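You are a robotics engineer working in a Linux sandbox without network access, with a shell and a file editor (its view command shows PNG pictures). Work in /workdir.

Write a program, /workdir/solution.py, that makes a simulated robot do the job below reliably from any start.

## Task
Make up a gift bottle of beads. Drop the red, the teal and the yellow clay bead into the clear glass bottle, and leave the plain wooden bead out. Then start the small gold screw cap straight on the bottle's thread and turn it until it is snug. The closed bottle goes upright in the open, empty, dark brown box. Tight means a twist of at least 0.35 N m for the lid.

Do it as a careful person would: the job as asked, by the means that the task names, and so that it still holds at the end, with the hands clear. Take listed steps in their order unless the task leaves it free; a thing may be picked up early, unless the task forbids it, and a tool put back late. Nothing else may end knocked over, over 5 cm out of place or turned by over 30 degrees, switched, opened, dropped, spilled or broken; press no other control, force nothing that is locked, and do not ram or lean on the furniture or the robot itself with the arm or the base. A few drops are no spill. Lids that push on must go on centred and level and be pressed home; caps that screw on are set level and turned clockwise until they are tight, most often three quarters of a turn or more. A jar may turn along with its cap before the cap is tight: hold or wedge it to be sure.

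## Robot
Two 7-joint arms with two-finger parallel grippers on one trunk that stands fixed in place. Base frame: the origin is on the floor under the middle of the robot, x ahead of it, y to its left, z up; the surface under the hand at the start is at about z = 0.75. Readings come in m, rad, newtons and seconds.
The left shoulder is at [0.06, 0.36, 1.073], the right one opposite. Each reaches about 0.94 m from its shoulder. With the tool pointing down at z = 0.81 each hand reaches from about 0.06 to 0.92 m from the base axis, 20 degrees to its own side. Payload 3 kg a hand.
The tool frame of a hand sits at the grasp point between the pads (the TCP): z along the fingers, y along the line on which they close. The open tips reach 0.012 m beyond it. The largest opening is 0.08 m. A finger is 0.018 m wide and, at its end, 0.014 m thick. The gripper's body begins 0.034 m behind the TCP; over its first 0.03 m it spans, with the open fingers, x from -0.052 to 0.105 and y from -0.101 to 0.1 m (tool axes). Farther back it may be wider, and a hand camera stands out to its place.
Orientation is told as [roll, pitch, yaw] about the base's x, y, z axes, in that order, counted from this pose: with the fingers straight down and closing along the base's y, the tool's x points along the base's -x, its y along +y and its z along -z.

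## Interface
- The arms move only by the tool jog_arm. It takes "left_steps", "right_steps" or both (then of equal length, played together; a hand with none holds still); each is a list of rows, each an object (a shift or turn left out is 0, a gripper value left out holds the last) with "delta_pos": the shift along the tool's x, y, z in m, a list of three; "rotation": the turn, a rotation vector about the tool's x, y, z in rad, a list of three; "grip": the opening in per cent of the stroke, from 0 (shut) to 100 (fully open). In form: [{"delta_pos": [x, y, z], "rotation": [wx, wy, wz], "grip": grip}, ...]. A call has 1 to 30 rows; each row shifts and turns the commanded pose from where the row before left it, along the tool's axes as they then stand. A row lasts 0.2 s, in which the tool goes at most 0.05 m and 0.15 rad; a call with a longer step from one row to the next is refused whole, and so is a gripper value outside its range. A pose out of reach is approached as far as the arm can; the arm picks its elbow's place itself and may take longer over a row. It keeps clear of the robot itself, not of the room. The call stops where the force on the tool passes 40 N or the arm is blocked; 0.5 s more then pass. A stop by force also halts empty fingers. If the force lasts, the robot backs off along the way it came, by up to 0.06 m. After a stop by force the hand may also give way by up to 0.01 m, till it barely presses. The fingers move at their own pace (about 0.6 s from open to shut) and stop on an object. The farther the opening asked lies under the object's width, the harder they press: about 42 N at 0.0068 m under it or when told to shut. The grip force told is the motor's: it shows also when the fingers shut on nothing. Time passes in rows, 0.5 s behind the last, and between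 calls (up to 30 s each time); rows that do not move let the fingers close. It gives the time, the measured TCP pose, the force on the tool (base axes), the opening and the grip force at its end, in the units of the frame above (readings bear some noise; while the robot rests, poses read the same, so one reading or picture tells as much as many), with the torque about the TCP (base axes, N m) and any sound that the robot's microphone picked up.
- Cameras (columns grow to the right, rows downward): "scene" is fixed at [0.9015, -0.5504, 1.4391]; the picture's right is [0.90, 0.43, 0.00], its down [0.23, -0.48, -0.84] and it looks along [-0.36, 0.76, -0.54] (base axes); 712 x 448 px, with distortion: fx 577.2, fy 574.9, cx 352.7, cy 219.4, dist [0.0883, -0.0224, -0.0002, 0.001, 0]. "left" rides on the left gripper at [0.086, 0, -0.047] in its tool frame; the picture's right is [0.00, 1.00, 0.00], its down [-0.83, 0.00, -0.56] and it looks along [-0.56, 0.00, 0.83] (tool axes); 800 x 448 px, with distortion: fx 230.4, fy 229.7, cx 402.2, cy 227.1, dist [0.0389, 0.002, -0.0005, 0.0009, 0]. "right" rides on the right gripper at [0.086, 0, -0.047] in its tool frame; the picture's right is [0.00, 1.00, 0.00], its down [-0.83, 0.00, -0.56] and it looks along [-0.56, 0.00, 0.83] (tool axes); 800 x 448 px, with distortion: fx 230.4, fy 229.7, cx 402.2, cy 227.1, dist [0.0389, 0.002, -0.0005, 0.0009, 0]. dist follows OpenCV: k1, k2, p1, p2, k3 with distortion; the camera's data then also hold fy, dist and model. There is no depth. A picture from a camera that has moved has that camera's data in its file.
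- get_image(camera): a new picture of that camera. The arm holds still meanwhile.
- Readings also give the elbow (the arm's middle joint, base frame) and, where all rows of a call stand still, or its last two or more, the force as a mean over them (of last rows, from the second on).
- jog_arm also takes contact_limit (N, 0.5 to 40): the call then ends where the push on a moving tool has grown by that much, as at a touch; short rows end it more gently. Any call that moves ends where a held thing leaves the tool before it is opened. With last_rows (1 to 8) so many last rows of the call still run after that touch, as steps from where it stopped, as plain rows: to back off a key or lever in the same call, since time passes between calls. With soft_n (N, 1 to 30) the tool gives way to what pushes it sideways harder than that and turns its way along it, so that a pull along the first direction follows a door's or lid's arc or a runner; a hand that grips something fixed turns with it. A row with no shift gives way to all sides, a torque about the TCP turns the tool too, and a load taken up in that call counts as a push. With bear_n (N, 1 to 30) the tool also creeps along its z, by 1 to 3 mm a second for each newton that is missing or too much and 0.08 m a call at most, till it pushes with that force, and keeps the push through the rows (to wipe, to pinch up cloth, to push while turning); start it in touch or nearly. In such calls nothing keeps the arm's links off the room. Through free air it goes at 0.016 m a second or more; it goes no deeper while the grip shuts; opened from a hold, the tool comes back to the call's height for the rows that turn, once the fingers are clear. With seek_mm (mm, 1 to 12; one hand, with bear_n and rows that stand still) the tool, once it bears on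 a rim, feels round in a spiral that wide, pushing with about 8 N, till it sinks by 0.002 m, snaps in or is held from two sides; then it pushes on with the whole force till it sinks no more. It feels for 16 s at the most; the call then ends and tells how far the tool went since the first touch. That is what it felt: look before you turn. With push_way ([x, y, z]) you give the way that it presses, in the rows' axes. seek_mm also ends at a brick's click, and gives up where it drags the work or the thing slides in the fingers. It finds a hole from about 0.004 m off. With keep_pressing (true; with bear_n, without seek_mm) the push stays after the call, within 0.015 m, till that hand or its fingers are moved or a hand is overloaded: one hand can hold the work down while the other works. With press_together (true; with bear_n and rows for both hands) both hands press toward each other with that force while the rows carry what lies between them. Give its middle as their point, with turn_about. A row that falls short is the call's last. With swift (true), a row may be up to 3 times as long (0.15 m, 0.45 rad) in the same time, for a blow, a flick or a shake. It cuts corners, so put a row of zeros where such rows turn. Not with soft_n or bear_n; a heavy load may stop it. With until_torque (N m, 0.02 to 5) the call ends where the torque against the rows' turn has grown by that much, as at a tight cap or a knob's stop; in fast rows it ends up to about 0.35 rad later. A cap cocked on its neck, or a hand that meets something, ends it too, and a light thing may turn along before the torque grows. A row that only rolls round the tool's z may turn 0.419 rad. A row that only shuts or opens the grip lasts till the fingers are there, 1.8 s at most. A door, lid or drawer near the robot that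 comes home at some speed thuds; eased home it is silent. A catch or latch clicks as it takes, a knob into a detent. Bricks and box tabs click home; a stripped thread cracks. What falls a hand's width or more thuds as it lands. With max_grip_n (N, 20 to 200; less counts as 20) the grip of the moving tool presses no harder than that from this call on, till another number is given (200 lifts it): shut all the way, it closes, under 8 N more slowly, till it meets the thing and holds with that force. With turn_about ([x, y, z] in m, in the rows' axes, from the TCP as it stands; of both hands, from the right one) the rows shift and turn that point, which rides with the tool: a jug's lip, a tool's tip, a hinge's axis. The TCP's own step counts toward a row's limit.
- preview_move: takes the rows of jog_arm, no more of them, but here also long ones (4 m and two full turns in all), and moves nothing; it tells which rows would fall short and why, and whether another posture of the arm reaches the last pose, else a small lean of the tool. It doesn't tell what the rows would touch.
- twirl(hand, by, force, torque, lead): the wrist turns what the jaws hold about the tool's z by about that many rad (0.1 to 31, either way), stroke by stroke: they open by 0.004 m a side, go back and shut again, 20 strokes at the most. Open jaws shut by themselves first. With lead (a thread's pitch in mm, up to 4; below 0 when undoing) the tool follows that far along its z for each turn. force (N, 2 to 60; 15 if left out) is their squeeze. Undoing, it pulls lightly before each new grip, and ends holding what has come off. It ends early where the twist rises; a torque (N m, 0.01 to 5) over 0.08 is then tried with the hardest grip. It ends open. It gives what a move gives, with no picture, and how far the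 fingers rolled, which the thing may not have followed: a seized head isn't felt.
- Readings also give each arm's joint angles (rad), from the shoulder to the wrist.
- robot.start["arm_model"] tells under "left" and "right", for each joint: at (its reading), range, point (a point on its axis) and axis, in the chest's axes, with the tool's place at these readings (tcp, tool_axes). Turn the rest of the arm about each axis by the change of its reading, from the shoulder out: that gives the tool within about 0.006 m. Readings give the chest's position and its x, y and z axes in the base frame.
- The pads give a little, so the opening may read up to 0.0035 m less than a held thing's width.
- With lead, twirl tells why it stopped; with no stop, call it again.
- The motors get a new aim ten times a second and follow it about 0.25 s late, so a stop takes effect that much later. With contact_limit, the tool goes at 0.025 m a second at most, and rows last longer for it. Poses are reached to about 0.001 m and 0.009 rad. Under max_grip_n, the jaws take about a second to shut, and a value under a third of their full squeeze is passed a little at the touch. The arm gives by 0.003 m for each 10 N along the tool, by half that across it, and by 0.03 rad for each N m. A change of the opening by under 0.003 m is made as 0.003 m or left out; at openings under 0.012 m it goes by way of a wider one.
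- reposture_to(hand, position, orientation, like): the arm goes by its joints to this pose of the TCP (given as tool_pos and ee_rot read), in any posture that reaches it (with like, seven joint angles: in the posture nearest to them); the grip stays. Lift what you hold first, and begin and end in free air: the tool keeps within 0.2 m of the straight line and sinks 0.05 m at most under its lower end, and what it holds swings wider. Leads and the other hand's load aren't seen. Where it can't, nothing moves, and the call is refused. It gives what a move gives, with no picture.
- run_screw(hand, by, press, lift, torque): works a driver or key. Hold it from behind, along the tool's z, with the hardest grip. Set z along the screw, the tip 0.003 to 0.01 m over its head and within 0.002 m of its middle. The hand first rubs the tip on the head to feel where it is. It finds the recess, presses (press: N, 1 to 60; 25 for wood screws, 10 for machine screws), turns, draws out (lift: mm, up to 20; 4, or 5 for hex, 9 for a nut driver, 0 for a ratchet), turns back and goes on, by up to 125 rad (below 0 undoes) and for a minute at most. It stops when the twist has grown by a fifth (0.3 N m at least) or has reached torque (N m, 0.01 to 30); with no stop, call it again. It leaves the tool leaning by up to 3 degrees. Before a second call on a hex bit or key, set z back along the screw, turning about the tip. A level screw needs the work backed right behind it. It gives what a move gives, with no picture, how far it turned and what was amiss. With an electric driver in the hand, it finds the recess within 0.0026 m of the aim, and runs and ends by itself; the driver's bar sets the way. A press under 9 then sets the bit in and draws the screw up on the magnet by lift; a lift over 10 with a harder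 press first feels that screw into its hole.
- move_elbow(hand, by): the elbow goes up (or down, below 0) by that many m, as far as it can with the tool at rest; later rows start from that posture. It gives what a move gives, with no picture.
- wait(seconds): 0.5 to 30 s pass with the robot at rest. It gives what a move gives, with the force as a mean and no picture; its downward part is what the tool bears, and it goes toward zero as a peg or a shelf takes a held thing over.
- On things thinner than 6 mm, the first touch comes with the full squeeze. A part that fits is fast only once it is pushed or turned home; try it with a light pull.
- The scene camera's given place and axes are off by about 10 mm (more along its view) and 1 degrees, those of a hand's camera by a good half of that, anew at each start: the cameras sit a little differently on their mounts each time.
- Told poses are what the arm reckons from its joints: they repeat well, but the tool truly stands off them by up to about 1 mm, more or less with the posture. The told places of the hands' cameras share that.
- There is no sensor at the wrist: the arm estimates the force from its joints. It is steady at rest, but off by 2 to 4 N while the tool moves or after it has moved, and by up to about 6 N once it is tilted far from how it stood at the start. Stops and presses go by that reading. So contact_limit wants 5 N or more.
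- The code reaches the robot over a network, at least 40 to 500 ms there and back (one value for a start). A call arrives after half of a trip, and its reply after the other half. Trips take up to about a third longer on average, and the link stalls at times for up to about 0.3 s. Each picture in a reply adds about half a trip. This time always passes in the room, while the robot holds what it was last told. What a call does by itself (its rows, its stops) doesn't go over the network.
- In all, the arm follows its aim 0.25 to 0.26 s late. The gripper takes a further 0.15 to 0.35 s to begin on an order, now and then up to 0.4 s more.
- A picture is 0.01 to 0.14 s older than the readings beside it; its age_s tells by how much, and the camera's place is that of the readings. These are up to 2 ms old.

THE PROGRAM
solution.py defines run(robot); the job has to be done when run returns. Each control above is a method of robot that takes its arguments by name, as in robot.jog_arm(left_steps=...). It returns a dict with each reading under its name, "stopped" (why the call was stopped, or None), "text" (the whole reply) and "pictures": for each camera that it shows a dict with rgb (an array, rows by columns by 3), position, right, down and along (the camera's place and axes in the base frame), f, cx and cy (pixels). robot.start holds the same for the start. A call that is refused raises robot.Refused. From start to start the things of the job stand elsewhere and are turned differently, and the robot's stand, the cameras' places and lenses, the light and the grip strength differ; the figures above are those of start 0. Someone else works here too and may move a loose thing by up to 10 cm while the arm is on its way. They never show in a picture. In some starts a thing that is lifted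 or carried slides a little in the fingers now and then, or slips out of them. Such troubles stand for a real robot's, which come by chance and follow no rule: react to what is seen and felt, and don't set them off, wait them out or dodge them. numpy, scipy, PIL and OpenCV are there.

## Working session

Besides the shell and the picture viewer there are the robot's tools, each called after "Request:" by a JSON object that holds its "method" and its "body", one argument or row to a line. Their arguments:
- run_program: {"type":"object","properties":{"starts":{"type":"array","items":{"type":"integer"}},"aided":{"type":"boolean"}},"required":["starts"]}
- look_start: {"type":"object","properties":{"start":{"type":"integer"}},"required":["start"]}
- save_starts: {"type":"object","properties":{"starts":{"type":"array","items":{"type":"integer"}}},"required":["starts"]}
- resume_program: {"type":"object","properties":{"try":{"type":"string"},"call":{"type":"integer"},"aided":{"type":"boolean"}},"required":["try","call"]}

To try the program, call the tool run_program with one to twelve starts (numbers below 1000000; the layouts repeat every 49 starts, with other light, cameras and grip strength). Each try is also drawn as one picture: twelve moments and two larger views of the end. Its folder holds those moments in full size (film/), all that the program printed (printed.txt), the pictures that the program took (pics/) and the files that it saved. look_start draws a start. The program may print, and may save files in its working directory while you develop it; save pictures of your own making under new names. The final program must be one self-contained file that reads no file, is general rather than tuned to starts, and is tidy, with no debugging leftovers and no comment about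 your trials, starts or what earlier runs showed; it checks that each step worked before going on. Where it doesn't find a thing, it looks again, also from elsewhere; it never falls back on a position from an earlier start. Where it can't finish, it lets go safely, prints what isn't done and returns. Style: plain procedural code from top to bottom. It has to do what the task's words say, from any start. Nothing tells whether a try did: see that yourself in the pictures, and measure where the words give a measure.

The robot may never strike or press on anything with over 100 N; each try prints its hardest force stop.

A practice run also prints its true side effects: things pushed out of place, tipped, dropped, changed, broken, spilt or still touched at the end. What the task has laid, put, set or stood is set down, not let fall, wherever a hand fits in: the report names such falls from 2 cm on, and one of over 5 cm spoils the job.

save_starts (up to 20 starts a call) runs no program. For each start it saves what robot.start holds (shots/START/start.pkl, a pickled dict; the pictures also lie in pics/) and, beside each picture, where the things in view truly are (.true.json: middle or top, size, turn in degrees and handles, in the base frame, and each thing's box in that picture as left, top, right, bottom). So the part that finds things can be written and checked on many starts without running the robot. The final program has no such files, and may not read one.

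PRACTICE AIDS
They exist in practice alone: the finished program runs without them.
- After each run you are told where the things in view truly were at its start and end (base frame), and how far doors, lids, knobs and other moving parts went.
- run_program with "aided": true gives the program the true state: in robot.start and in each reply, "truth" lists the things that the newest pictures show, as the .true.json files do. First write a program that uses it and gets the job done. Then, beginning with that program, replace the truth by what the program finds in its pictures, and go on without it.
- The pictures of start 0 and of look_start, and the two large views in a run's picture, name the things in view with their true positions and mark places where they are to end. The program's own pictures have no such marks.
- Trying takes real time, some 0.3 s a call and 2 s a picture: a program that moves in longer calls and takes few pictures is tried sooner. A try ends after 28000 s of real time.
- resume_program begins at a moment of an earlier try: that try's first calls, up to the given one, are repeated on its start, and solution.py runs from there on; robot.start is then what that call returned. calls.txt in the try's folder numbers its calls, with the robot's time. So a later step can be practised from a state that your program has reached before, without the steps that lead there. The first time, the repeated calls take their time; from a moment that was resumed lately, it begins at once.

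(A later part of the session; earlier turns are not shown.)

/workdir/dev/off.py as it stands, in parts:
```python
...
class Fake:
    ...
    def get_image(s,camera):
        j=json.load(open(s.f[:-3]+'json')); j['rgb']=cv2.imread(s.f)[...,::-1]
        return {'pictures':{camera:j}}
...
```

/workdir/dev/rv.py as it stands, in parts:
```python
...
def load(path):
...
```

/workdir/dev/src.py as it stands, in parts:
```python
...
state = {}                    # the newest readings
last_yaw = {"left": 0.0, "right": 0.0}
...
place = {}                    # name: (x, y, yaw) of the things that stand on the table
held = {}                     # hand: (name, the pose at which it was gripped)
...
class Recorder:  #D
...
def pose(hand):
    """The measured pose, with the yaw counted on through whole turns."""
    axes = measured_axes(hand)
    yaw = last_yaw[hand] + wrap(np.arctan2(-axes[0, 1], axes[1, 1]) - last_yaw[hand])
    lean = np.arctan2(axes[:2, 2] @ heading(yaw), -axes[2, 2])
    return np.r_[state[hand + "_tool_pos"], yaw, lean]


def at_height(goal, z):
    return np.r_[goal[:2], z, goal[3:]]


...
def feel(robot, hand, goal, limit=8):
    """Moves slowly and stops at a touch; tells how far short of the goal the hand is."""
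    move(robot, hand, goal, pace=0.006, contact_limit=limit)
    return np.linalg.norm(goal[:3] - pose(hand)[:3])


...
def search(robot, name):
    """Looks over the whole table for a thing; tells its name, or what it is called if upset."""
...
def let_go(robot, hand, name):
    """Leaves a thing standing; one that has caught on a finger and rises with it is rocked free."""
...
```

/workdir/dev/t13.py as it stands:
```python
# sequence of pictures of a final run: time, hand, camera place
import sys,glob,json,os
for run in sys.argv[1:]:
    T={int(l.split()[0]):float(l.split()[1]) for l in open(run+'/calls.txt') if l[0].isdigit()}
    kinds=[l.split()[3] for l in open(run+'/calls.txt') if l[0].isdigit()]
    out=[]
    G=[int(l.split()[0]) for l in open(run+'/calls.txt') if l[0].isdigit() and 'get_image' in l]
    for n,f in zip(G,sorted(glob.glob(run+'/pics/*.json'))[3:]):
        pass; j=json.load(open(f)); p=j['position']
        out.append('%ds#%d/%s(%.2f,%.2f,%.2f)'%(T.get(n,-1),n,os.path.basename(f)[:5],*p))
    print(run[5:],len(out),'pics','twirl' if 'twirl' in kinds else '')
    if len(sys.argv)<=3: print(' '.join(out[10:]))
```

```bash
cd /workdir; sed -n 930,1400p dev/src.py
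```

```text
        goal[[2, 4]] = TABLE + 0.02, -0.7
    note("stand at", goal)  #D
    if (travel(robot, hand, np.r_[xy, HOVER, goal[3] / 4, 0], pace=0.02)
            and reach(robot, hand, at_height(goal, HOVER))
            and reach(robot, hand, at_height(goal, 0.84))):
        feel(robot, hand, goal, limit=6)
        note("stood", pose(hand), state["stopped"])  #D
    open_to(robot, hand, 0.08)
    leave_bottle(robot, hand)


def roll(robot, hand, angle):
    return jog(robot, hand, [{"rotation": [0, 0, angle / 6]}] * 6)


def slide(robot, hand, length):
    return jog(robot, hand, [{"delta_pos": [0, 0, length / 8]}] * 8, contact_limit=10)


def face_other(robot, hand, back):
    """Lays a hand level over the middle of the table, so that it points at the other one."""
    quarter = SIDE[hand] * np.pi / 2
    goal = np.array([table["edge"] + 0.14, back * SIDE[hand], 1.02, quarter, -np.pi / 2])
    aside = np.r_[goal[0], 0.2 * SIDE[hand], goal[2:]]
    return (travel(robot, hand, np.r_[aside[:3], quarter / 4, 0], pace=0.03)
            and reach(robot, hand, aside) and reach(robot, hand, goal))


def hand_over(robot, giver, taker):
    """The taker grips the cap from the other side, with its fingers across the giver's."""
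    roll(robot, taker, SIDE[taker] * np.pi / 2)
    note("facing", state["left_tool_pos"], state["right_tool_pos"], state["left_joint angles"], state["right_joint angles"])  #D
    if giver in held and slide(robot, taker, 0.06):
        shut(robot, taker)
    note("handed", state["left_tool_pos"], state["right_tool_pos"], state[taker + "_finger_gap"], state[taker + "_ft_force"], state["stopped"])  #D
    if holds(taker, "cap"):
        held[taker] = ("cap", plan_grasp("cap", [taker])[1])
    open_to(robot, giver if taker in held else taker, 0.06)
    slide(robot, giver, -0.06)
    roll(robot, taker, -SIDE[taker] * np.pi / 2)


def turn_over(robot):
    """Passes an upturned cap from one hand to the other, which sets it down right way up."""
    giver, goal = plan_grasp("upturned cap")
    taker = other(giver)
    if not take_upset(robot, giver, goal, "upturned cap"):
        return
    del place["upturned cap"]
    xy = cheapest([(cost + spot_cost("cap", xy), xy) for xy, cost in free_spots("cap", SIDE)])
    place["cap"] = np.r_[xy, 0]
    open_to(robot, taker, 0.06)
    if face_other(robot, giver, 0) and giver in held and face_other(robot, taker, 0.075):
        hand_over(robot, giver, taker)
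    for hand in SIDE:
        park(robot, hand)
    for hand in list(held):
        reach(robot, hand, np.r_[held[hand][1][:2], HOVER, pose(hand)[3] / 4, 0])
        put_back(robot, hand)


def recover(robot, name):
    """Finds a thing that isn't where it was, and sets it right if it has fallen over."""
    for attempt in range(TRIES):
        form = search(robot, name)
        if form == name:
            break
        if form == "upturned cap":
            turn_over(robot)
        else:
            tip_over(robot, form)
        place.pop(form, None)
    else:
        raise RuntimeError(f"the {name} couldn't be set upright")
    if attempt and name == "bottle":
        for bead in BEADS:
            if bead not in place and not is_inside(robot, bead):
                search(robot, bead)


# ---------------------------------------------------------------- the beads

def shows_inside(view, name):
    """Whether the bead's colour, paled by the glass, shows at the foot of the bottle."""
    grid = patch(place["bottle"], 0.034, 0.001, TABLE + 0.014)
    _, red, blue = cv2.split(np.nan_to_num(sample(view, grid)))
    tint = red + 0.3 * blue               # about 0 for bare glass and its highlights
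    like = {"red bead": tint > 0.13, "teal bead": (tint < -0.15) & (blue > 0.35),
            "yellow bead": (tint < -0.08) & (blue < 0.3)}[name]
    within = distance_to("bottle", grid) < -0.006
    share = ring_mean(like.astype(np.float32), 0, 0.006, 0.001)[within].max()
    note("inside", name, "%.2f" % share)  #D
    return share > 0.4


def drop_in(robot, hand, name):
    """Carries a gripped bead over the bottle's mouth and lets it go; tells whether it got there."""
    taken = held[hand][1]
    offset = tool_axes(*taken[3:]).T @ [0, 0, TABLE + 0.008 - taken[2]]
    for _ in range(4):
        goal = min(poses_over(hand, place["bottle"], RIM + 0.015), default=None,
                   key=lambda goal: 10 * abs(goal[4]) + abs(goal[3]))
        if goal is None:
            return False
        travel(robot, hand, at_height(goal, HOVER), pace=0.03)
        if hand not in held or not look_from(robot, hand, goal, "bottle"):
            return False
        if np.linalg.norm(place["bottle"][:2] - goal[:2]) < 0.008:
            goal[:2] = place["bottle"][:2] - (tool_axes(*goal[3:]) @ offset)[:2]
            if (reach(robot, hand, at_height(goal, HOVER)) and feel(robot, hand, goal) < 0.003
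                    and hand in held and still_there(robot, hand, "bottle")):
                release(robot, hand, GRASP[name][1])
                return True
    return False


def is_inside(robot, name):
    """Looks into the bottle from up to three sides."""
    hand = min(SIDE, key=lambda hand: np.linalg.norm(pose(hand)[:2] - place["bottle"][:2]))
    for yaw in (0, 1, -1):
        goal = min(poses_over(hand, place["bottle"], HOVER), default=None,
                   key=lambda goal: abs(goal[3] - yaw))
        if goal is not None and travel(robot, hand, goal):
            view = take_view(robot, hand)
            if spot(view, "bottle") and shows_inside(view, name):
                return True
    return False


def add_bead(robot, name):
    for _ in range(TRIES):
        make_room(robot, "bottle")
        hand, goal = plan_grasp(name)
        seen = come_over(robot, hand, goal, name)
        if distance_to("bottle", place[name]) > 0:
            goal[:2] = place[name][:2]
            if not seen or not grasp(robot, hand, goal, name):
                continue
            if not drop_in(robot, hand, name):
                put_back(robot, hand)
                come_over(robot, *plan_grasp("bottle"), "bottle")
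        if is_inside(robot, name):
            del place[name]
            return
    raise RuntimeError(f"the {name} didn't get into the bottle")


def fill_bottle(robot):
    """Adds each bead that lies on the table."""
    for name in list(BEADS) * 2:
        if name in place:
            add_bead(robot, name)


# ---------------------------------------------------------------- the cap

def hold_bottle(robot):
    """Takes the bottle's body in the right hand, from the side, so that it can't turn."""
    goal = plan_hold("right", place["bottle"][:2])[1]
    back = goal + np.r_[0.03 * heading(goal[3]), 0, 0, 0]
    open_to(robot, "right", 0.08)
    move(robot, "right", at_height(pose("right"), 1.0))
    if not (reach(robot, "right", at_height(back, 0.97))
            and reach(robot, "right", at_height(back, 0.86))
            and still_there(robot, "right", "bottle")
            and feel(robot, "right", back) < 0.004 and feel(robot, "right", goal) < 0.004):
        note("HOLD FAILED", pose("right"), goal, state["stopped"])  #D
        return False
    shut(robot, "right")
    note("hold", goal, pose("right"), state["right_finger_gap"], state["right_grasp_force"])  #D
    return abs(state["right_finger_gap"] - 0.065) < 0.004


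def take_cap(robot):
    """Centres the cap with a first grip, then takes it with a second one across that."""
    poses = poses_over("left", place["cap"], TABLE + GRASP["cap"][0])
    upright = [goal for goal in poses if goal[4] == 0]
    pairs = list(zip(upright, upright[16:]))          # a quarter turn apart
    if not pairs:
        return False
    second, first = min(pairs, key=lambda pair: sum(grasp_cost("left", one, "cap") for one in pair))
    if not come_over(robot, "left", first, "cap"):
        return False
    first[:2] = second[:2] = place["cap"][:2]
    if not grasp(robot, "left", first, "cap"):
        return False
    second[:2] = pose("left")[:2]
    release(robot, "left", GRASP["cap"][1])
    return grasp(robot, "left", second, "cap")


def turn_cap(robot):
    """Turns three quarters clockwise, pressing lightly; tells whether the twist rose on the way."""
    for _ in range(2):
        last_yaw["left"] = pose("left")[3] - 1.2
        if not jog(robot, "left", [{"rotation": [0, 0, 0.1]}] * 24, bear_n=8, until_torque=0.25):
            note("turn", pose("left"), state["left_ft_force"], twist(), state["left_finger_gap"], state["stopped"])  #D
            return True
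    return False


def twist():
    """The twist on the cap as the hands feel it; the resting hand feels it better."""
    return 0.3 * state["left_ft_torque"][2] - 0.7 * state["right_ft_torque"][2]


def regrip(robot, goal):
    open_to(robot, "left", 0.052)
    move(robot, "left", at_height(pose("left"), goal[2] + 0.004))
    reach(robot, "left", at_height(goal, goal[2] + 0.004))
    reach(robot, "left", goal)
    shut(robot, "left")


def tighten(robot):
    """Turns in small steps up to the twist aimed at and lets go; tells whether the cap is tight."""
    before, twists, most = twist(), [0, 0], 0
    for step in range(24):
        jog(robot, "left", [{"rotation": [0, 0, 0.04]}, {}, {}])
        twists.append(twist() - before)
        most = max(most, np.mean(twists[-3:]))
        if most > TWIST or (step > 6 and np.mean(twists[-3:]) < 0.1):
            break
    loaded = twist()
    open_to(robot, "left", 0.052)
    note("tighten", np.round(twists[2:], 2), "shed %.2f" % (loaded - twist()), pose("left")[2])  #D
    return (most + loaded - twist()) / 2 > TIGHT


def set_cap_on(robot):
    """Lowers the held cap till it sinks over the neck; tells the pose for turning it, or None."""
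    xy = place["bottle"][:2]
    above = np.r_[xy, HOVER, pose("right")[3] + 1.9, 0]
    travel(robot, "left", above, pace=0.03)
    if "left" not in held or not look_from(robot, "left", above, "bottle"):
        return None
    goal = np.r_[place["bottle"][:2], RIM + 0.0035, bearing("left", xy) + 1.6, 0]
    if not reach(robot, "left", at_height(goal, HOVER)):
        return None
    feel(robot, "left", goal, limit=6)
    note("touch", pose("left"), state["stopped"], state["left_finger_gap"])  #D
    if "left" not in held:
        return None
    touch = pose("left")[2]
    if touch > RIM + 0.0115:
        jog(robot, "left", [{}] * 3, bear_n=10, seek_mm=4)
        note("seek", pose("left"), (pose("left")[2] - touch) * 1e3, state["stopped"], state["left_ft_force"])  #D
        if pose("left")[2] > max(touch - 0.004, RIM + 0.0115):
            return None
    goal[:2] = (goal[:2] + pose("left")[:2]) / 2
    return goal


def unscrew(robot, goal):
    regrip(robot, goal - [0, 0, 0, 2, 0])
    last_yaw["left"] = pose("left")[3]
    state.update(robot.twirl(hand="left", by=-8, force=40, torque=1, lead=-4))
    note("unscrewed", pose("left"), state["left_finger_gap"], state["stopped"], state["text"][-100:])  #D


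def screw_on(robot):
    """Turns the cap tight on the held bottle; if tight too soon, it is cocked and comes off."""
    goal = set_cap_on(robot)
    if goal is None or "left" not in held:
        return False
    gripped, turned = held["left"], 0
    for _ in range(6):
        risen = turn_cap(robot)
        turned += goal[3] - pose("left")[3]
        regrip(robot, goal)
        if risen and tighten(robot):
            note("turned", turned)  #D
            if turned > LEAST_TURN:
                return True
            break
        if risen:
            turned += goal[3] - pose("left")[3]
            regrip(robot, goal)
    unscrew(robot, goal)
    if holds("left", "cap"):
        held["left"] = gripped
    return False


def close_bottle(robot):
    for _ in range(TRIES):
        fill_bottle(robot)
        make_room(robot, "bottle")
        make_room(robot, "cap")
        hand, goal = plan_grasp("bottle", ["right"])
        seen = come_over(robot, hand, goal, "bottle")
        if not seen or place.keys() & BEADS or not take_cap(robot):
            continue
        taken = held["left"][1]
        travel(robot, "left", at_height(taken, HOVER), pace=0.03)
        x, y = place["bottle"][:2]
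        aside = np.array([max(x, table["edge"] + 0.17), y + 0.2, HOVER, 0, 0])
        travel(robot, "left", aside, pace=0.03)
        closed = "left" in held and hold_bottle(robot) and screw_on(robot)
        put_back(robot, "left")
        travel(robot, "left", aside)
        leave_bottle(robot, "right")
        if closed:
            del place["cap"]
            place["closed bottle"] = place.pop("bottle")
            return
    raise RuntimeError("the cap didn't go on tight")


# ---------------------------------------------------------------- the box

def box_offset(view, xy, foot):
    """How far the box's middle lies from under a bottle at xy, by the rim that shows round it."""
    blank_bottle(view, xy[:2], foot)
    found, score = fit_outline(view, box_match, np.r_[xy[:2], TABLE + 0.029], place["box"][2],
                               [(0.02, 0.0005, 0, 1, 0.003)])
    note("box under", (found[:2] - xy[:2]) * 1e3, score)  #D
    return np.linalg.norm(found[:2] - xy[:2]) if score > 0.25 else np.inf


def lower_into_box(robot, hand, there):
    """Lowers the bottle; where its foot meets the rim, tries a little to either side."""
    lift = there[2] + HIGH_LIFT
    for shift in (0, 0.003, -0.003, 0.006, -0.006):
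        goal = there + np.r_[shift * heading(place["box"][2] + np.pi / 2), 0, 0, 0]
        if not (move(robot, hand, at_height(pose(hand), lift), pace=0.01)
                and reach(robot, hand, at_height(goal, lift), pace=0.02) and hand in held):
            return False
        if not shift and box_offset(take_view(robot, hand), goal, TABLE + HIGH_LIFT) > 0.007:
            return False
        feel(robot, hand, at_height(goal, there[2] - 0.002), limit=6)
        note("box down", shift, pose(hand) - goal, state["stopped"])  #D
        if pose(hand)[2] < there[2] + 0.014:
            let_go(robot, hand, "closed bottle")
            return True
    return False


def is_boxed(robot, hand, there):
    """Whether the cap shows at its full height over the middle of the box."""
    name = "closed bottle"
    return (look_from(robot, hand, np.r_[place[name][:2], there[2:]], name)
            and distance_to("box", place[name]) == 0
            and box_offset(take_view(robot, hand), place[name], TABLE) < 0.018)


def plan_boxing(name):
    """A hand and its pose over the box, with the fingers closing across the box's width."""
    choices = [(5 * abs(goal[4]) + 0.1 * abs(goal[3]) + abs(np.sin(goal[3] - place["box"][2]))
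                + 2 * distance_from(hand, goal), (hand, goal))
               for hand in SIDE for lean in (CAP_LEAN, CAP_LEAN + 0.15)
               for goal in poses_over(hand, place["box"], TABLE + GRASP[name][0], lean)
               if goal[4] > 0 and in_reach(hand, np.r_[place[name][:2], goal[2:]])]
    if not choices:
        raise RuntimeError("the box is out of reach")
    return cheapest(choices)


def box_bottle(robot):
    name = "closed bottle"
    for _ in range(TRIES):
        hand, there = plan_boxing(name)
        goal = np.r_[place[name][:2], there[2:]]
        if not come_over(robot, hand, there, "box") or not come_over(robot, hand, goal, name):
            continue
        there[:2], goal[:2] = place["box"][:2], place[name][:2]
        if not grasp(robot, hand, goal, name):
            continue
        if lower_into_box(robot, hand, there):
            place[name][:2] = pose(hand)[:2]
        else:
            put_back(robot, hand)
        if is_boxed(robot, hand, there):
            return
    raise RuntimeError("the bottle didn't get into the box")


# ---------------------------------------------------------------- the job

def clear_hands(robot):
    """Sets down what is held and parks the hands; one that steadies the bottle lets go last."""
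    for hand in sorted(SIDE, key=lambda hand: -pose(hand)[4]):
        if hand in held or pose(hand)[4] > -1:
            put_back(robot, hand)
        leave_bottle(robot, hand)
        park(robot, hand)


def run(robot):
    warnings.filterwarnings("ignore", "All-NaN slice")
    robot = Recorder(robot)  #D
    state.update(robot.start)
    undone = ["beads into the bottle", "cap on tight", "bottle into the box"]
    try:
        survey(robot)
        for name in ("box", "cap", *BEADS, "bottle"):
            if name not in place:
                recover(robot, name)
        fill_bottle(robot)
        undone.pop(0)
        close_bottle(robot)
        undone.pop(0)
        box_bottle(robot)
        print("done")
    except (RuntimeError, robot.Refused) as trouble:
        print(f"stopped, because {trouble}; not done: {', '.join(undone)}")
    finally:  #D
        pickle.dump(LOG, open("log.pkl", "wb"))  #D
        pickle.dump(robot.replies, open("replies.pkl", "wb"))  #D
    clear_hands(robot)
```

```bash
cd /workdir; python - <<'E'
from PIL import Image
ims=[Image.open(f'runs/076_start734/pics/{n}.png') for n in ('290_left','296_left','303_left','333_left')]
W=Image.new('RGB',(1600,896))
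for i,m in enumerate(ims): W.paste(m,((i%2)*800,(i//2)*448))
W.save('/tmp/a.png')
E
for n in 290 296 303 333; do python -c "
import json;d=json.load(open('runs/076_start734/pics/${n}_left.json'));print({k:d[k] for k in d if k in ('position','along','right','time_s','age_s')})"; done; ls runs/076_start734/film
```

```text
{'position': [0.6, 0.337, 0.9552], 'right': [0.9933, -0.1157, -0.0023], 'along': [-0.0878, -0.7409, -0.6658], 'age_s': 0.036}
{'position': [0.5771, 0.2032, 0.9555], 'right': [0.9928, -0.12, 0.0007], 'along': [-0.0894, -0.7436, -0.6626], 'age_s': 0.043}
{'position': [0.6001, 0.3394, 0.9435], 'right': [0.9927, -0.1209, 0.0011], 'along': [-0.0899, -0.7451, -0.6608], 'age_s': 0.024}
{'position': [0.575, 0.2027, 0.9543], 'right': [0.9928, -0.1204, 0.0014], 'along': [-0.0898, -0.7489, -0.6565], 'age_s': 0.034}
00_0s.png
01_25s.png
02_64s.png
03_88s.png
04_115s.png
05_150s.png
06_197s.png
07_247s.png
08_313s.png
09_388s.png
10_477s.png
11_570s.png
```

View /tmp/a.png

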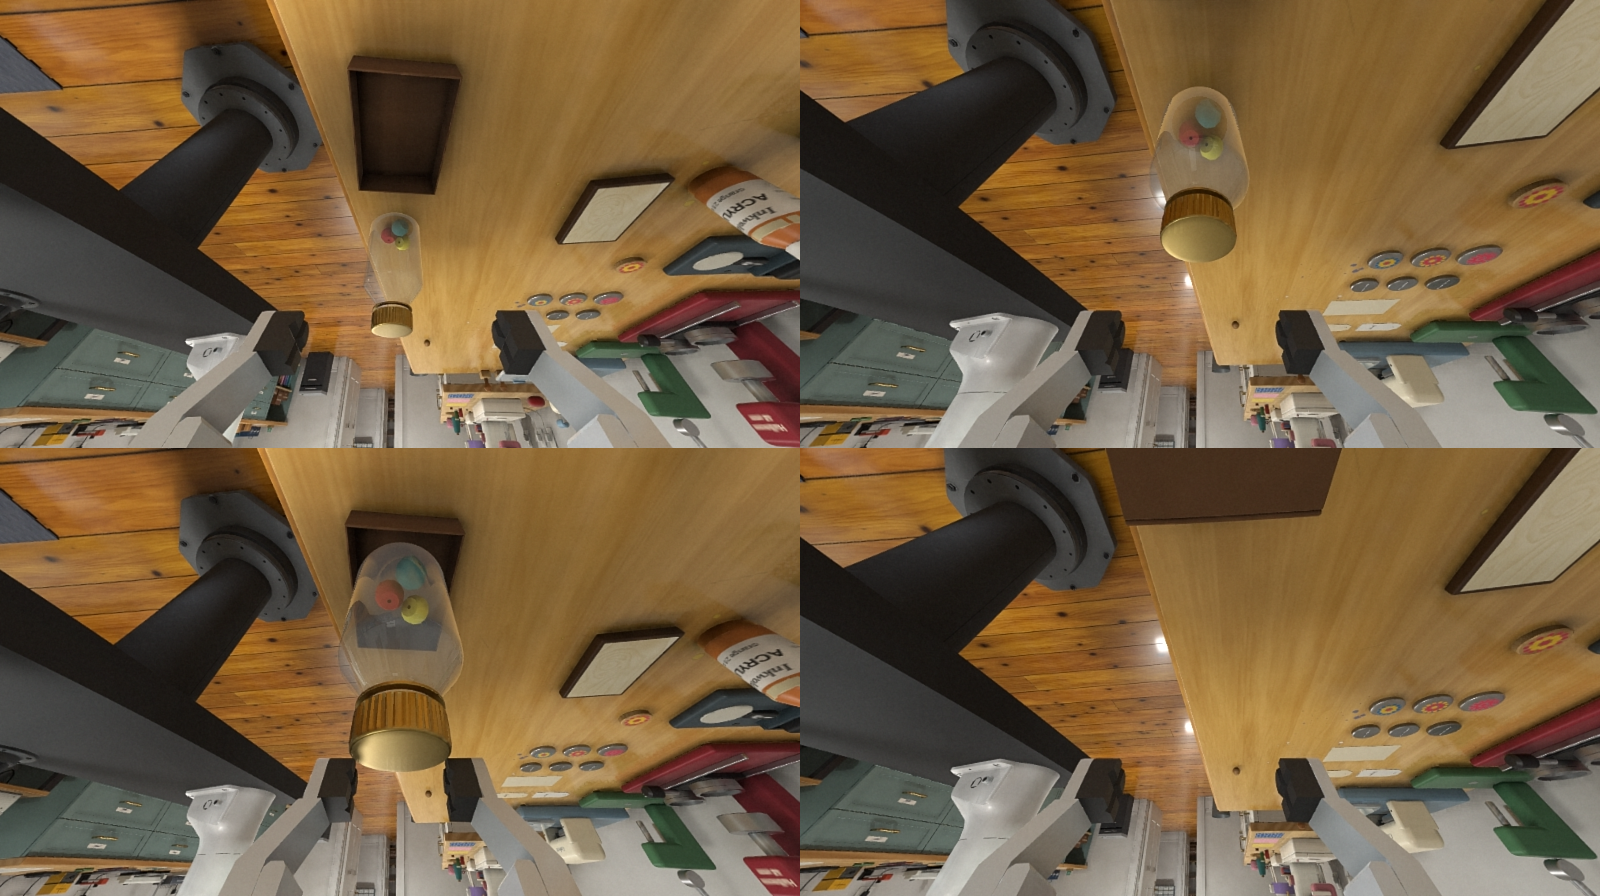

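```bash
cd /workdir; for r in 724 726 728 729 732 733; do ls runs/076_start$r/pics/*.png | tail -4 | tr '\n' ' '; echo; done; python - <<'E'
from PIL import Image
import glob
W=Image.new('RGB',(1600,896))
for i,r in enumerate((724,726,728,729)):
    f=sorted(glob.glob(f'runs/076_start{r}/pics/*.png'))[-3]
    W.paste(Image.open(f),((i%2)*800,(i//2)*448))
W.save('/tmp/a.png')
E
```

```text
runs/076_start724/pics/221_left.png runs/076_start724/pics/230_left.png runs/076_start724/pics/237_left.png runs/076_start724/pics/238_left.png 
runs/076_start726/pics/225_left.png runs/076_start726/pics/234_left.png runs/076_start726/pics/242_left.png runs/076_start726/pics/243_left.png 
runs/076_start728/pics/228_left.png runs/076_start728/pics/238_left.png runs/076_start728/pics/246_left.png runs/076_start728/pics/247_left.png 
runs/076_start729/pics/243_left.png runs/076_start729/pics/252_left.png runs/076_start729/pics/260_left.png runs/076_start729/pics/261_left.png 
runs/076_start732/pics/240_left.png runs/076_start732/pics/249_left.png runs/076_start732/pics/257_left.png runs/076_start732/pics/258_left.png 
runs/076_start733/pics/256_left.png runs/076_start733/pics/265_left.png runs/076_start733/pics/272_left.png runs/076_start733/pics/273_left.png 
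```

View /tmp/a.png

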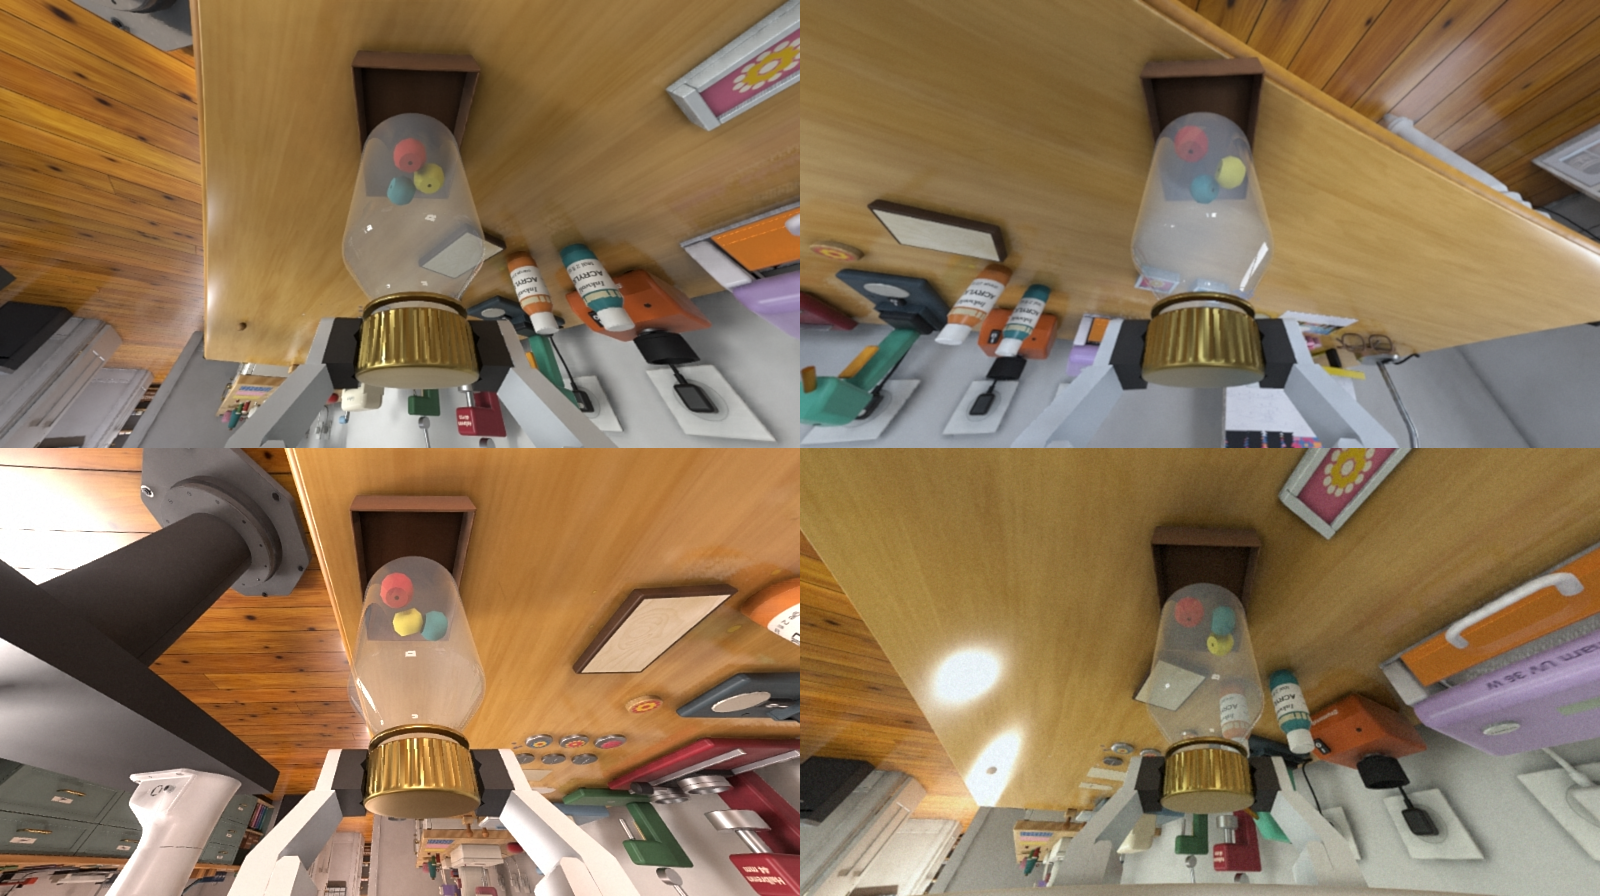

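```bash
cd /workdir; cat dev/build.py; echo ----; cat dev/d10.py; echo ----; cat dev/d9.py | head -40; echo; cat dev/rp.py
```

```text
import sys,re
# build.py | build.py final | build.py RUN CALL | build.py drv FILE
s=open('dev/src.py').read()
a=sys.argv[1:]
if a==['final']:
    s=''.join(l for l in s.splitlines(True) if not l.rstrip().endswith('#D')).replace('#F ','')
elif a and a[0]=='drv':
    s+='\n'+open(a[1]).read()
elif a:
    s=s.replace('RESUME = None','RESUME = (%r, %s)'%(a[0],a[1]))
open('solution.py','w').write(s); compile(s,'solution.py','exec')
----
def run(robot):
    warnings.filterwarnings("ignore", "All-NaN slice")
    robot = Recorder(robot); state.update(robot.start)
    hand, name = "right", "bottle"; park(robot, "left")
    def where():
        r = robot.get_image(camera="scene"); ts = [t for t in r["truth"] if t["name"] == "gift bottle"]
        if not ts: ts = [t for t in robot.get_image(camera=hand)["truth"] if t["name"] == "gift bottle"]
        return ts[0] if ts else None
    for lean, dz in ((0.6, 0), (0, 0), (0.6, 0), (0.6, -0.004), (0.45, 0), (0.65, -0.004)):
        t = where()
        if t is None or t["tilt"] > 5: print("fell", t); break
        goal = np.r_[t["centre"][:2], TABLE + 0.122 + 0.005 * lean + dz, 0.44, lean]
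        open_to(robot, hand, 0.066); travel(robot, hand, at_height(goal, HOVER))
        ok = grasp(robot, hand, goal, name); out = [lean, dz, ok, state[hand + "_finger_gap"]]
        move(robot, hand, at_height(goal, goal[2] + 0.044), pace=0.01)
        for step in (0, -0.05, 0):
            if hand not in held: out.append("LOST"); break
            reach(robot, hand, at_height(goal, goal[2] + 0.044) + [step, 0, 0, 0, 0], pace=0.015)
            if step >= 0 and hand in held:
                t = where(); out.append(t and (((np.array(t["centre"]) - pose(hand)[:3]) * 1e3).round().tolist(), t["tilt"], state[hand + "_finger_gap"]))
        print(*out)
        set_down(robot, hand, np.r_[pose(hand)[:2], goal[2:]], name)
----
def carry(robot, name, hand, d, angles):
    pts = np.array([shoulder(hand)[:2] + d * heading(-SIDE[hand] * a) for a in angles])
    xy = pts[free_ground(name, pts).argmax()]
    there = min(poses_over(hand, xy, TABLE + GRASP[name][0], 0.25), key=lambda g: abs(g[3] - bearing(hand, g)))
    goal = np.r_[place[name][:2], there[2:]]
    for _ in range(4):
        if not come_over(robot, hand, goal, name): goal[:2] = place[name][:2]; continue
        goal[:2] = place[name][:2]
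        if grasp(robot, hand, goal, name): break
    print(name, "to", there.round(3), free_ground(name, pts).max())
    move(robot, hand, at_height(goal, goal[2] + 0.044), pace=0.01); reach(robot, hand, at_height(there, goal[2] + 0.044), pace=0.015)
    place[name][:2] = pose(hand)[:2]
    set_down(robot, hand, there, name); park(robot, hand)
def run(robot):
    warnings.filterwarnings("ignore", "All-NaN slice")
    robot = Recorder(robot); state.update(robot.start)
    survey(robot)
    before = place["bottle"].copy()
    carry(robot, "bottle", "right", 0.9 if before[0] > 0.77 else 0.885, np.arange(0.36, 0.44, 0.01))
    place["bottle"][0] -= 0.09
    try:
        fill_bottle(robot); close_bottle(robot)
        carry(robot, "closed bottle", "left", 0.85, np.arange(0.6, 0.8, 0.01))
        box_bottle(robot); print("done")
    except RuntimeError as e: print(e)
    pickle.dump(robot.replies, open("replies.pkl", "wb"))
    clear_hands(robot)

import pickle,sys,numpy as np
R=pickle.load(open('runs/%s/replies.pkl'%sys.argv[1],'rb')); h=sys.argv[2]
for i in range(int(sys.argv[3]),int(sys.argv[4])+1):
    r=R[i][1]
    if h+'_tool_pos' not in r: print(i,R[i][0]); continue
    tr=[(np.round(t['centre'],4).tolist(),t['tilt']) for t in r.get('truth') or [] if t['name']==(sys.argv[5] if len(sys.argv)>5 else 'gift bottle')]
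    print(i,R[i][0][:3],r['time_s'],r[h+'_tool_pos'],r[h+'_ee_rot'],'F',r[h+'_ft_force'],'T',r[h+'_ft_torque'],r[h+'_finger_gap'],r[h+'_grasp_force'],(r['stopped'] or '')[:70],tr,[l for l in r['text'].split('\n') if 'sound' in l or 'heard' in l])
```

```bash
cd /workdir; cat > dev/d11.py <<'E'
_jog = jog
def jog(robot, hand, rows, **o):
    r = _jog(robot, hand, rows, **o)
    print(state["call"], state["time_s"], hand, pose(hand).round(4), state[hand + "_finger_gap"], state[hand + "_ft_force"], o, (state["stopped"] or "")[:80], [l for l in state["text"].split("\n") if "sound" in l or "heard" in l])
    return r
def show(robot):
    r = robot.get_image(camera="scene")
    print("   TRUE", [(t["name"], np.round(t["centre"], 4).tolist(), t["tilt"]) for t in r["truth"] if t["name"] in ("gift bottle", "lid", "kraft gift box")])
def run(robot):
    warnings.filterwarnings("ignore", "All-NaN slice")
    robot = Recorder(robot); state.update(robot.start); state["call"] = 0
    hand = "left"; last_yaw[hand] = 1.45
    print(robot.start["text"])
    here = pose(hand); there = at_height(here, here[2] - 0.044)
    held[hand] = ("closed bottle", np.r_[0.56, 0.11, there[2:]])
    place["box"] = np.r_[here[:2], np.radians(79)]; place["closed bottle"] = np.r_[0.56, 0.11, 0]
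    show(robot)
    feel(robot, hand, at_height(there, there[2] - 0.002), limit=6)
    show(robot)
    if pose(hand)[2] < there[2] + 0.014:
        let_go(robot, hand, "closed bottle")
    show(robot)
E
python dev/build.py drv dev/d11.py
```

```text
(no output)
```

Request:
{"method": "resume_program", "body": {
  "try": "076_start734",
  "call": 265,
  "aided": true
}}

```text
start 734: the program ran to its end; ended at 423 s after 4 calls; force stops 0; side effects: gift bottle/cap is still touched; picture: runs/077_start734/film.png
truly, at the start (base frame, m): clay bead middle [0.73, -0.146, 0.758], turned -149.0 degrees; gift bottle middle [0.646, -0.271, 0.814], turned 47.0 degrees; clay bead middle [0.569, -0.345, 0.758], turned -131.0 degrees; clay bead middle [0.608, -0.179, 0.758], turned 64.0 degrees; kraft gift box inside top [0.588, 0.244, 0.752], turned 79.0 degrees; kraft gift box middle [0.588, 0.244, 0.765], turned 79.0 degrees; lid middle [0.67, 0.0, 0.758], turned 0.0 degrees; wooden plaque middle [0.815, 0.115, 0.756], turned -90.0 degrees; separated paint bottle middle [0.895, 0.15, 0.8], turned -90.0 degrees; separated paint bottle middle [0.94, 0.2, 0.8], turned -90.0 degrees; wood bead middle [0.59, -0.38, 0.758], turned 0.0 degrees; filled resin mould middle [0.82, 0.37, 0.758], turned -90.0 degrees
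truly, at the end (base frame, m): clay bead middle [0.581, 0.254, 0.764], turned -178.0 degrees; gift bottle middle [0.589, 0.253, 0.816], turned 44.0 degrees; clay bead middle [0.598, 0.269, 0.766], turned 131.0 degrees; clay bead middle [0.598, 0.241, 0.766], turned -24.0 degrees; kraft gift box inside top [0.588, 0.244, 0.752], turned 79.0 degrees; lid middle [0.589, 0.253, 0.875], turned -76.0 degrees; kraft gift box middle [0.588, 0.244, 0.765], turned 79.0 degrees; wooden plaque middle [0.815, 0.115, 0.756], turned -90.0 degrees; filled resin mould middle [0.82, 0.37, 0.758], turned -90.0 degrees; separated paint bottle middle [0.895, 0.15, 0.8], turned -90.0 degrees; filled resin mould middle [0.82, 0.46, 0.758], turned -90.0 degrees; separated paint bottle middle [0.94, 0.2, 0.8], turned -90.0 degrees; wood bead middle [0.59, -0.38, 0.758], turned 0.0 degrees; wooden rosette middle [0.91, -0.01, 0.754], turned -90.0 degrees; paint dish middle [0.91, 0.515, 0.755], turned 0.0 degrees
truly, parts that move: paint shaker power switch turns from -7 (shut) to 7 (open) degrees: -7 at the start, -7 to -7 on the way, -7 at the end
time_s: 420.7
left_tool_pos: [0.5886, 0.2456, 0.9188]
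left_ee_rot: [0.0, -0.251, -1.693]
left_ft_force: [-1.9, -2.7, -1.0]
left_ft_torque: [0.31, -0.34, 0.07]
left_finger_gap: 0.0372
left_grasp_force: 30.1
left_joint angles: [0.215, 0.201, -0.051, 2.243, 0.398, 0.728, -1.831]
left_elbow: [0.202, 0.3329, 1.3659]
right_tool_pos: [0.4501, -0.4003, 1.0996]
right_ee_rot: [0.002, 0.0, -0.004]
right_ft_force: [-1.4, -1.3, -0.9]
right_ft_torque: [0.15, -0.11, -0.16]
right_finger_gap: 0.0802
right_grasp_force: 0.0
right_joint angles: [-0.236, -0.506, 0.119, 2.498, 0.065, 1.148, -0.155]
right_elbow: [-0.0169, -0.3308, 1.389]
left joints allow a turn about the tool's z of: [1.92, -4.014]
chest position: [0.0, 0.0001, 1.073]
chest axes: [[1.0, 0.0, -0.0001], [0.0, 1.0, 0.0], [0.0001, 0.0, 1.0]]
   TRUE [('gift bottle', [0.589, 0.254, 0.839], 0), ('lid', [0.589, 0.254, 0.899], 0), ('kraft gift box', [0.588, 0.244, 0.765], 0)]
2 422.9 left [0.5881 0.2448 0.8953 4.5902 0.251 ] 0.0372 [-1.1, -0.8, 0.4] {'contact_limit': 6} stopped in row 6 (left hand): the force on the tool changed by as much as was as []
   TRUE [('gift bottle', [0.589, 0.253, 0.816], 0), ('lid', [0.589, 0.253, 0.875], 0), ('kraft gift box', [0.588, 0.244, 0.765], 0)]
   TRUE [('gift bottle', [0.589, 0.253, 0.816], 0), ('lid', [0.589, 0.253, 0.875], 0), ('kraft gift box', [0.588, 0.244, 0.765], 0)]
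```

```bash
cd /workdir; grep -h "box down" runs/*/notes.txt | python -c "
import sys,re,ast,collections
c=collections.Counter()
for l in sys.stdin:
    m=re.search(r'box down (\S+) (\[.*?\])',l)
    if m:
        v=ast.literal_eval(m.group(2)); c[(m.group(1),round(v[2]*1e3))]+=1
print(sorted(c.items()))"; cat runs/076_start731/printed.txt; python dev/t13.py 076_start731 076_start730 | cut -c1-3000
```

```text
[(('0', 1), 9), (('0', 2), 49), (('0', 3), 9)]
stopped, because the cap couldn't be set upright; not done: cap on tight, bottle into the boxTraceback (most recent call last):
  File "/workdir/dev/t13.py", line 4, in <module>
    T={int(l.split()[0]):float(l.split()[1]) for l in open(run+'/calls.txt') if l[0].isdigit()}
                                                      ~~~~^^^^^^^^^^^^^^^^^^
FileNotFoundError: [Errno 2] No such file or directory: '076_start731/calls.txt'
```

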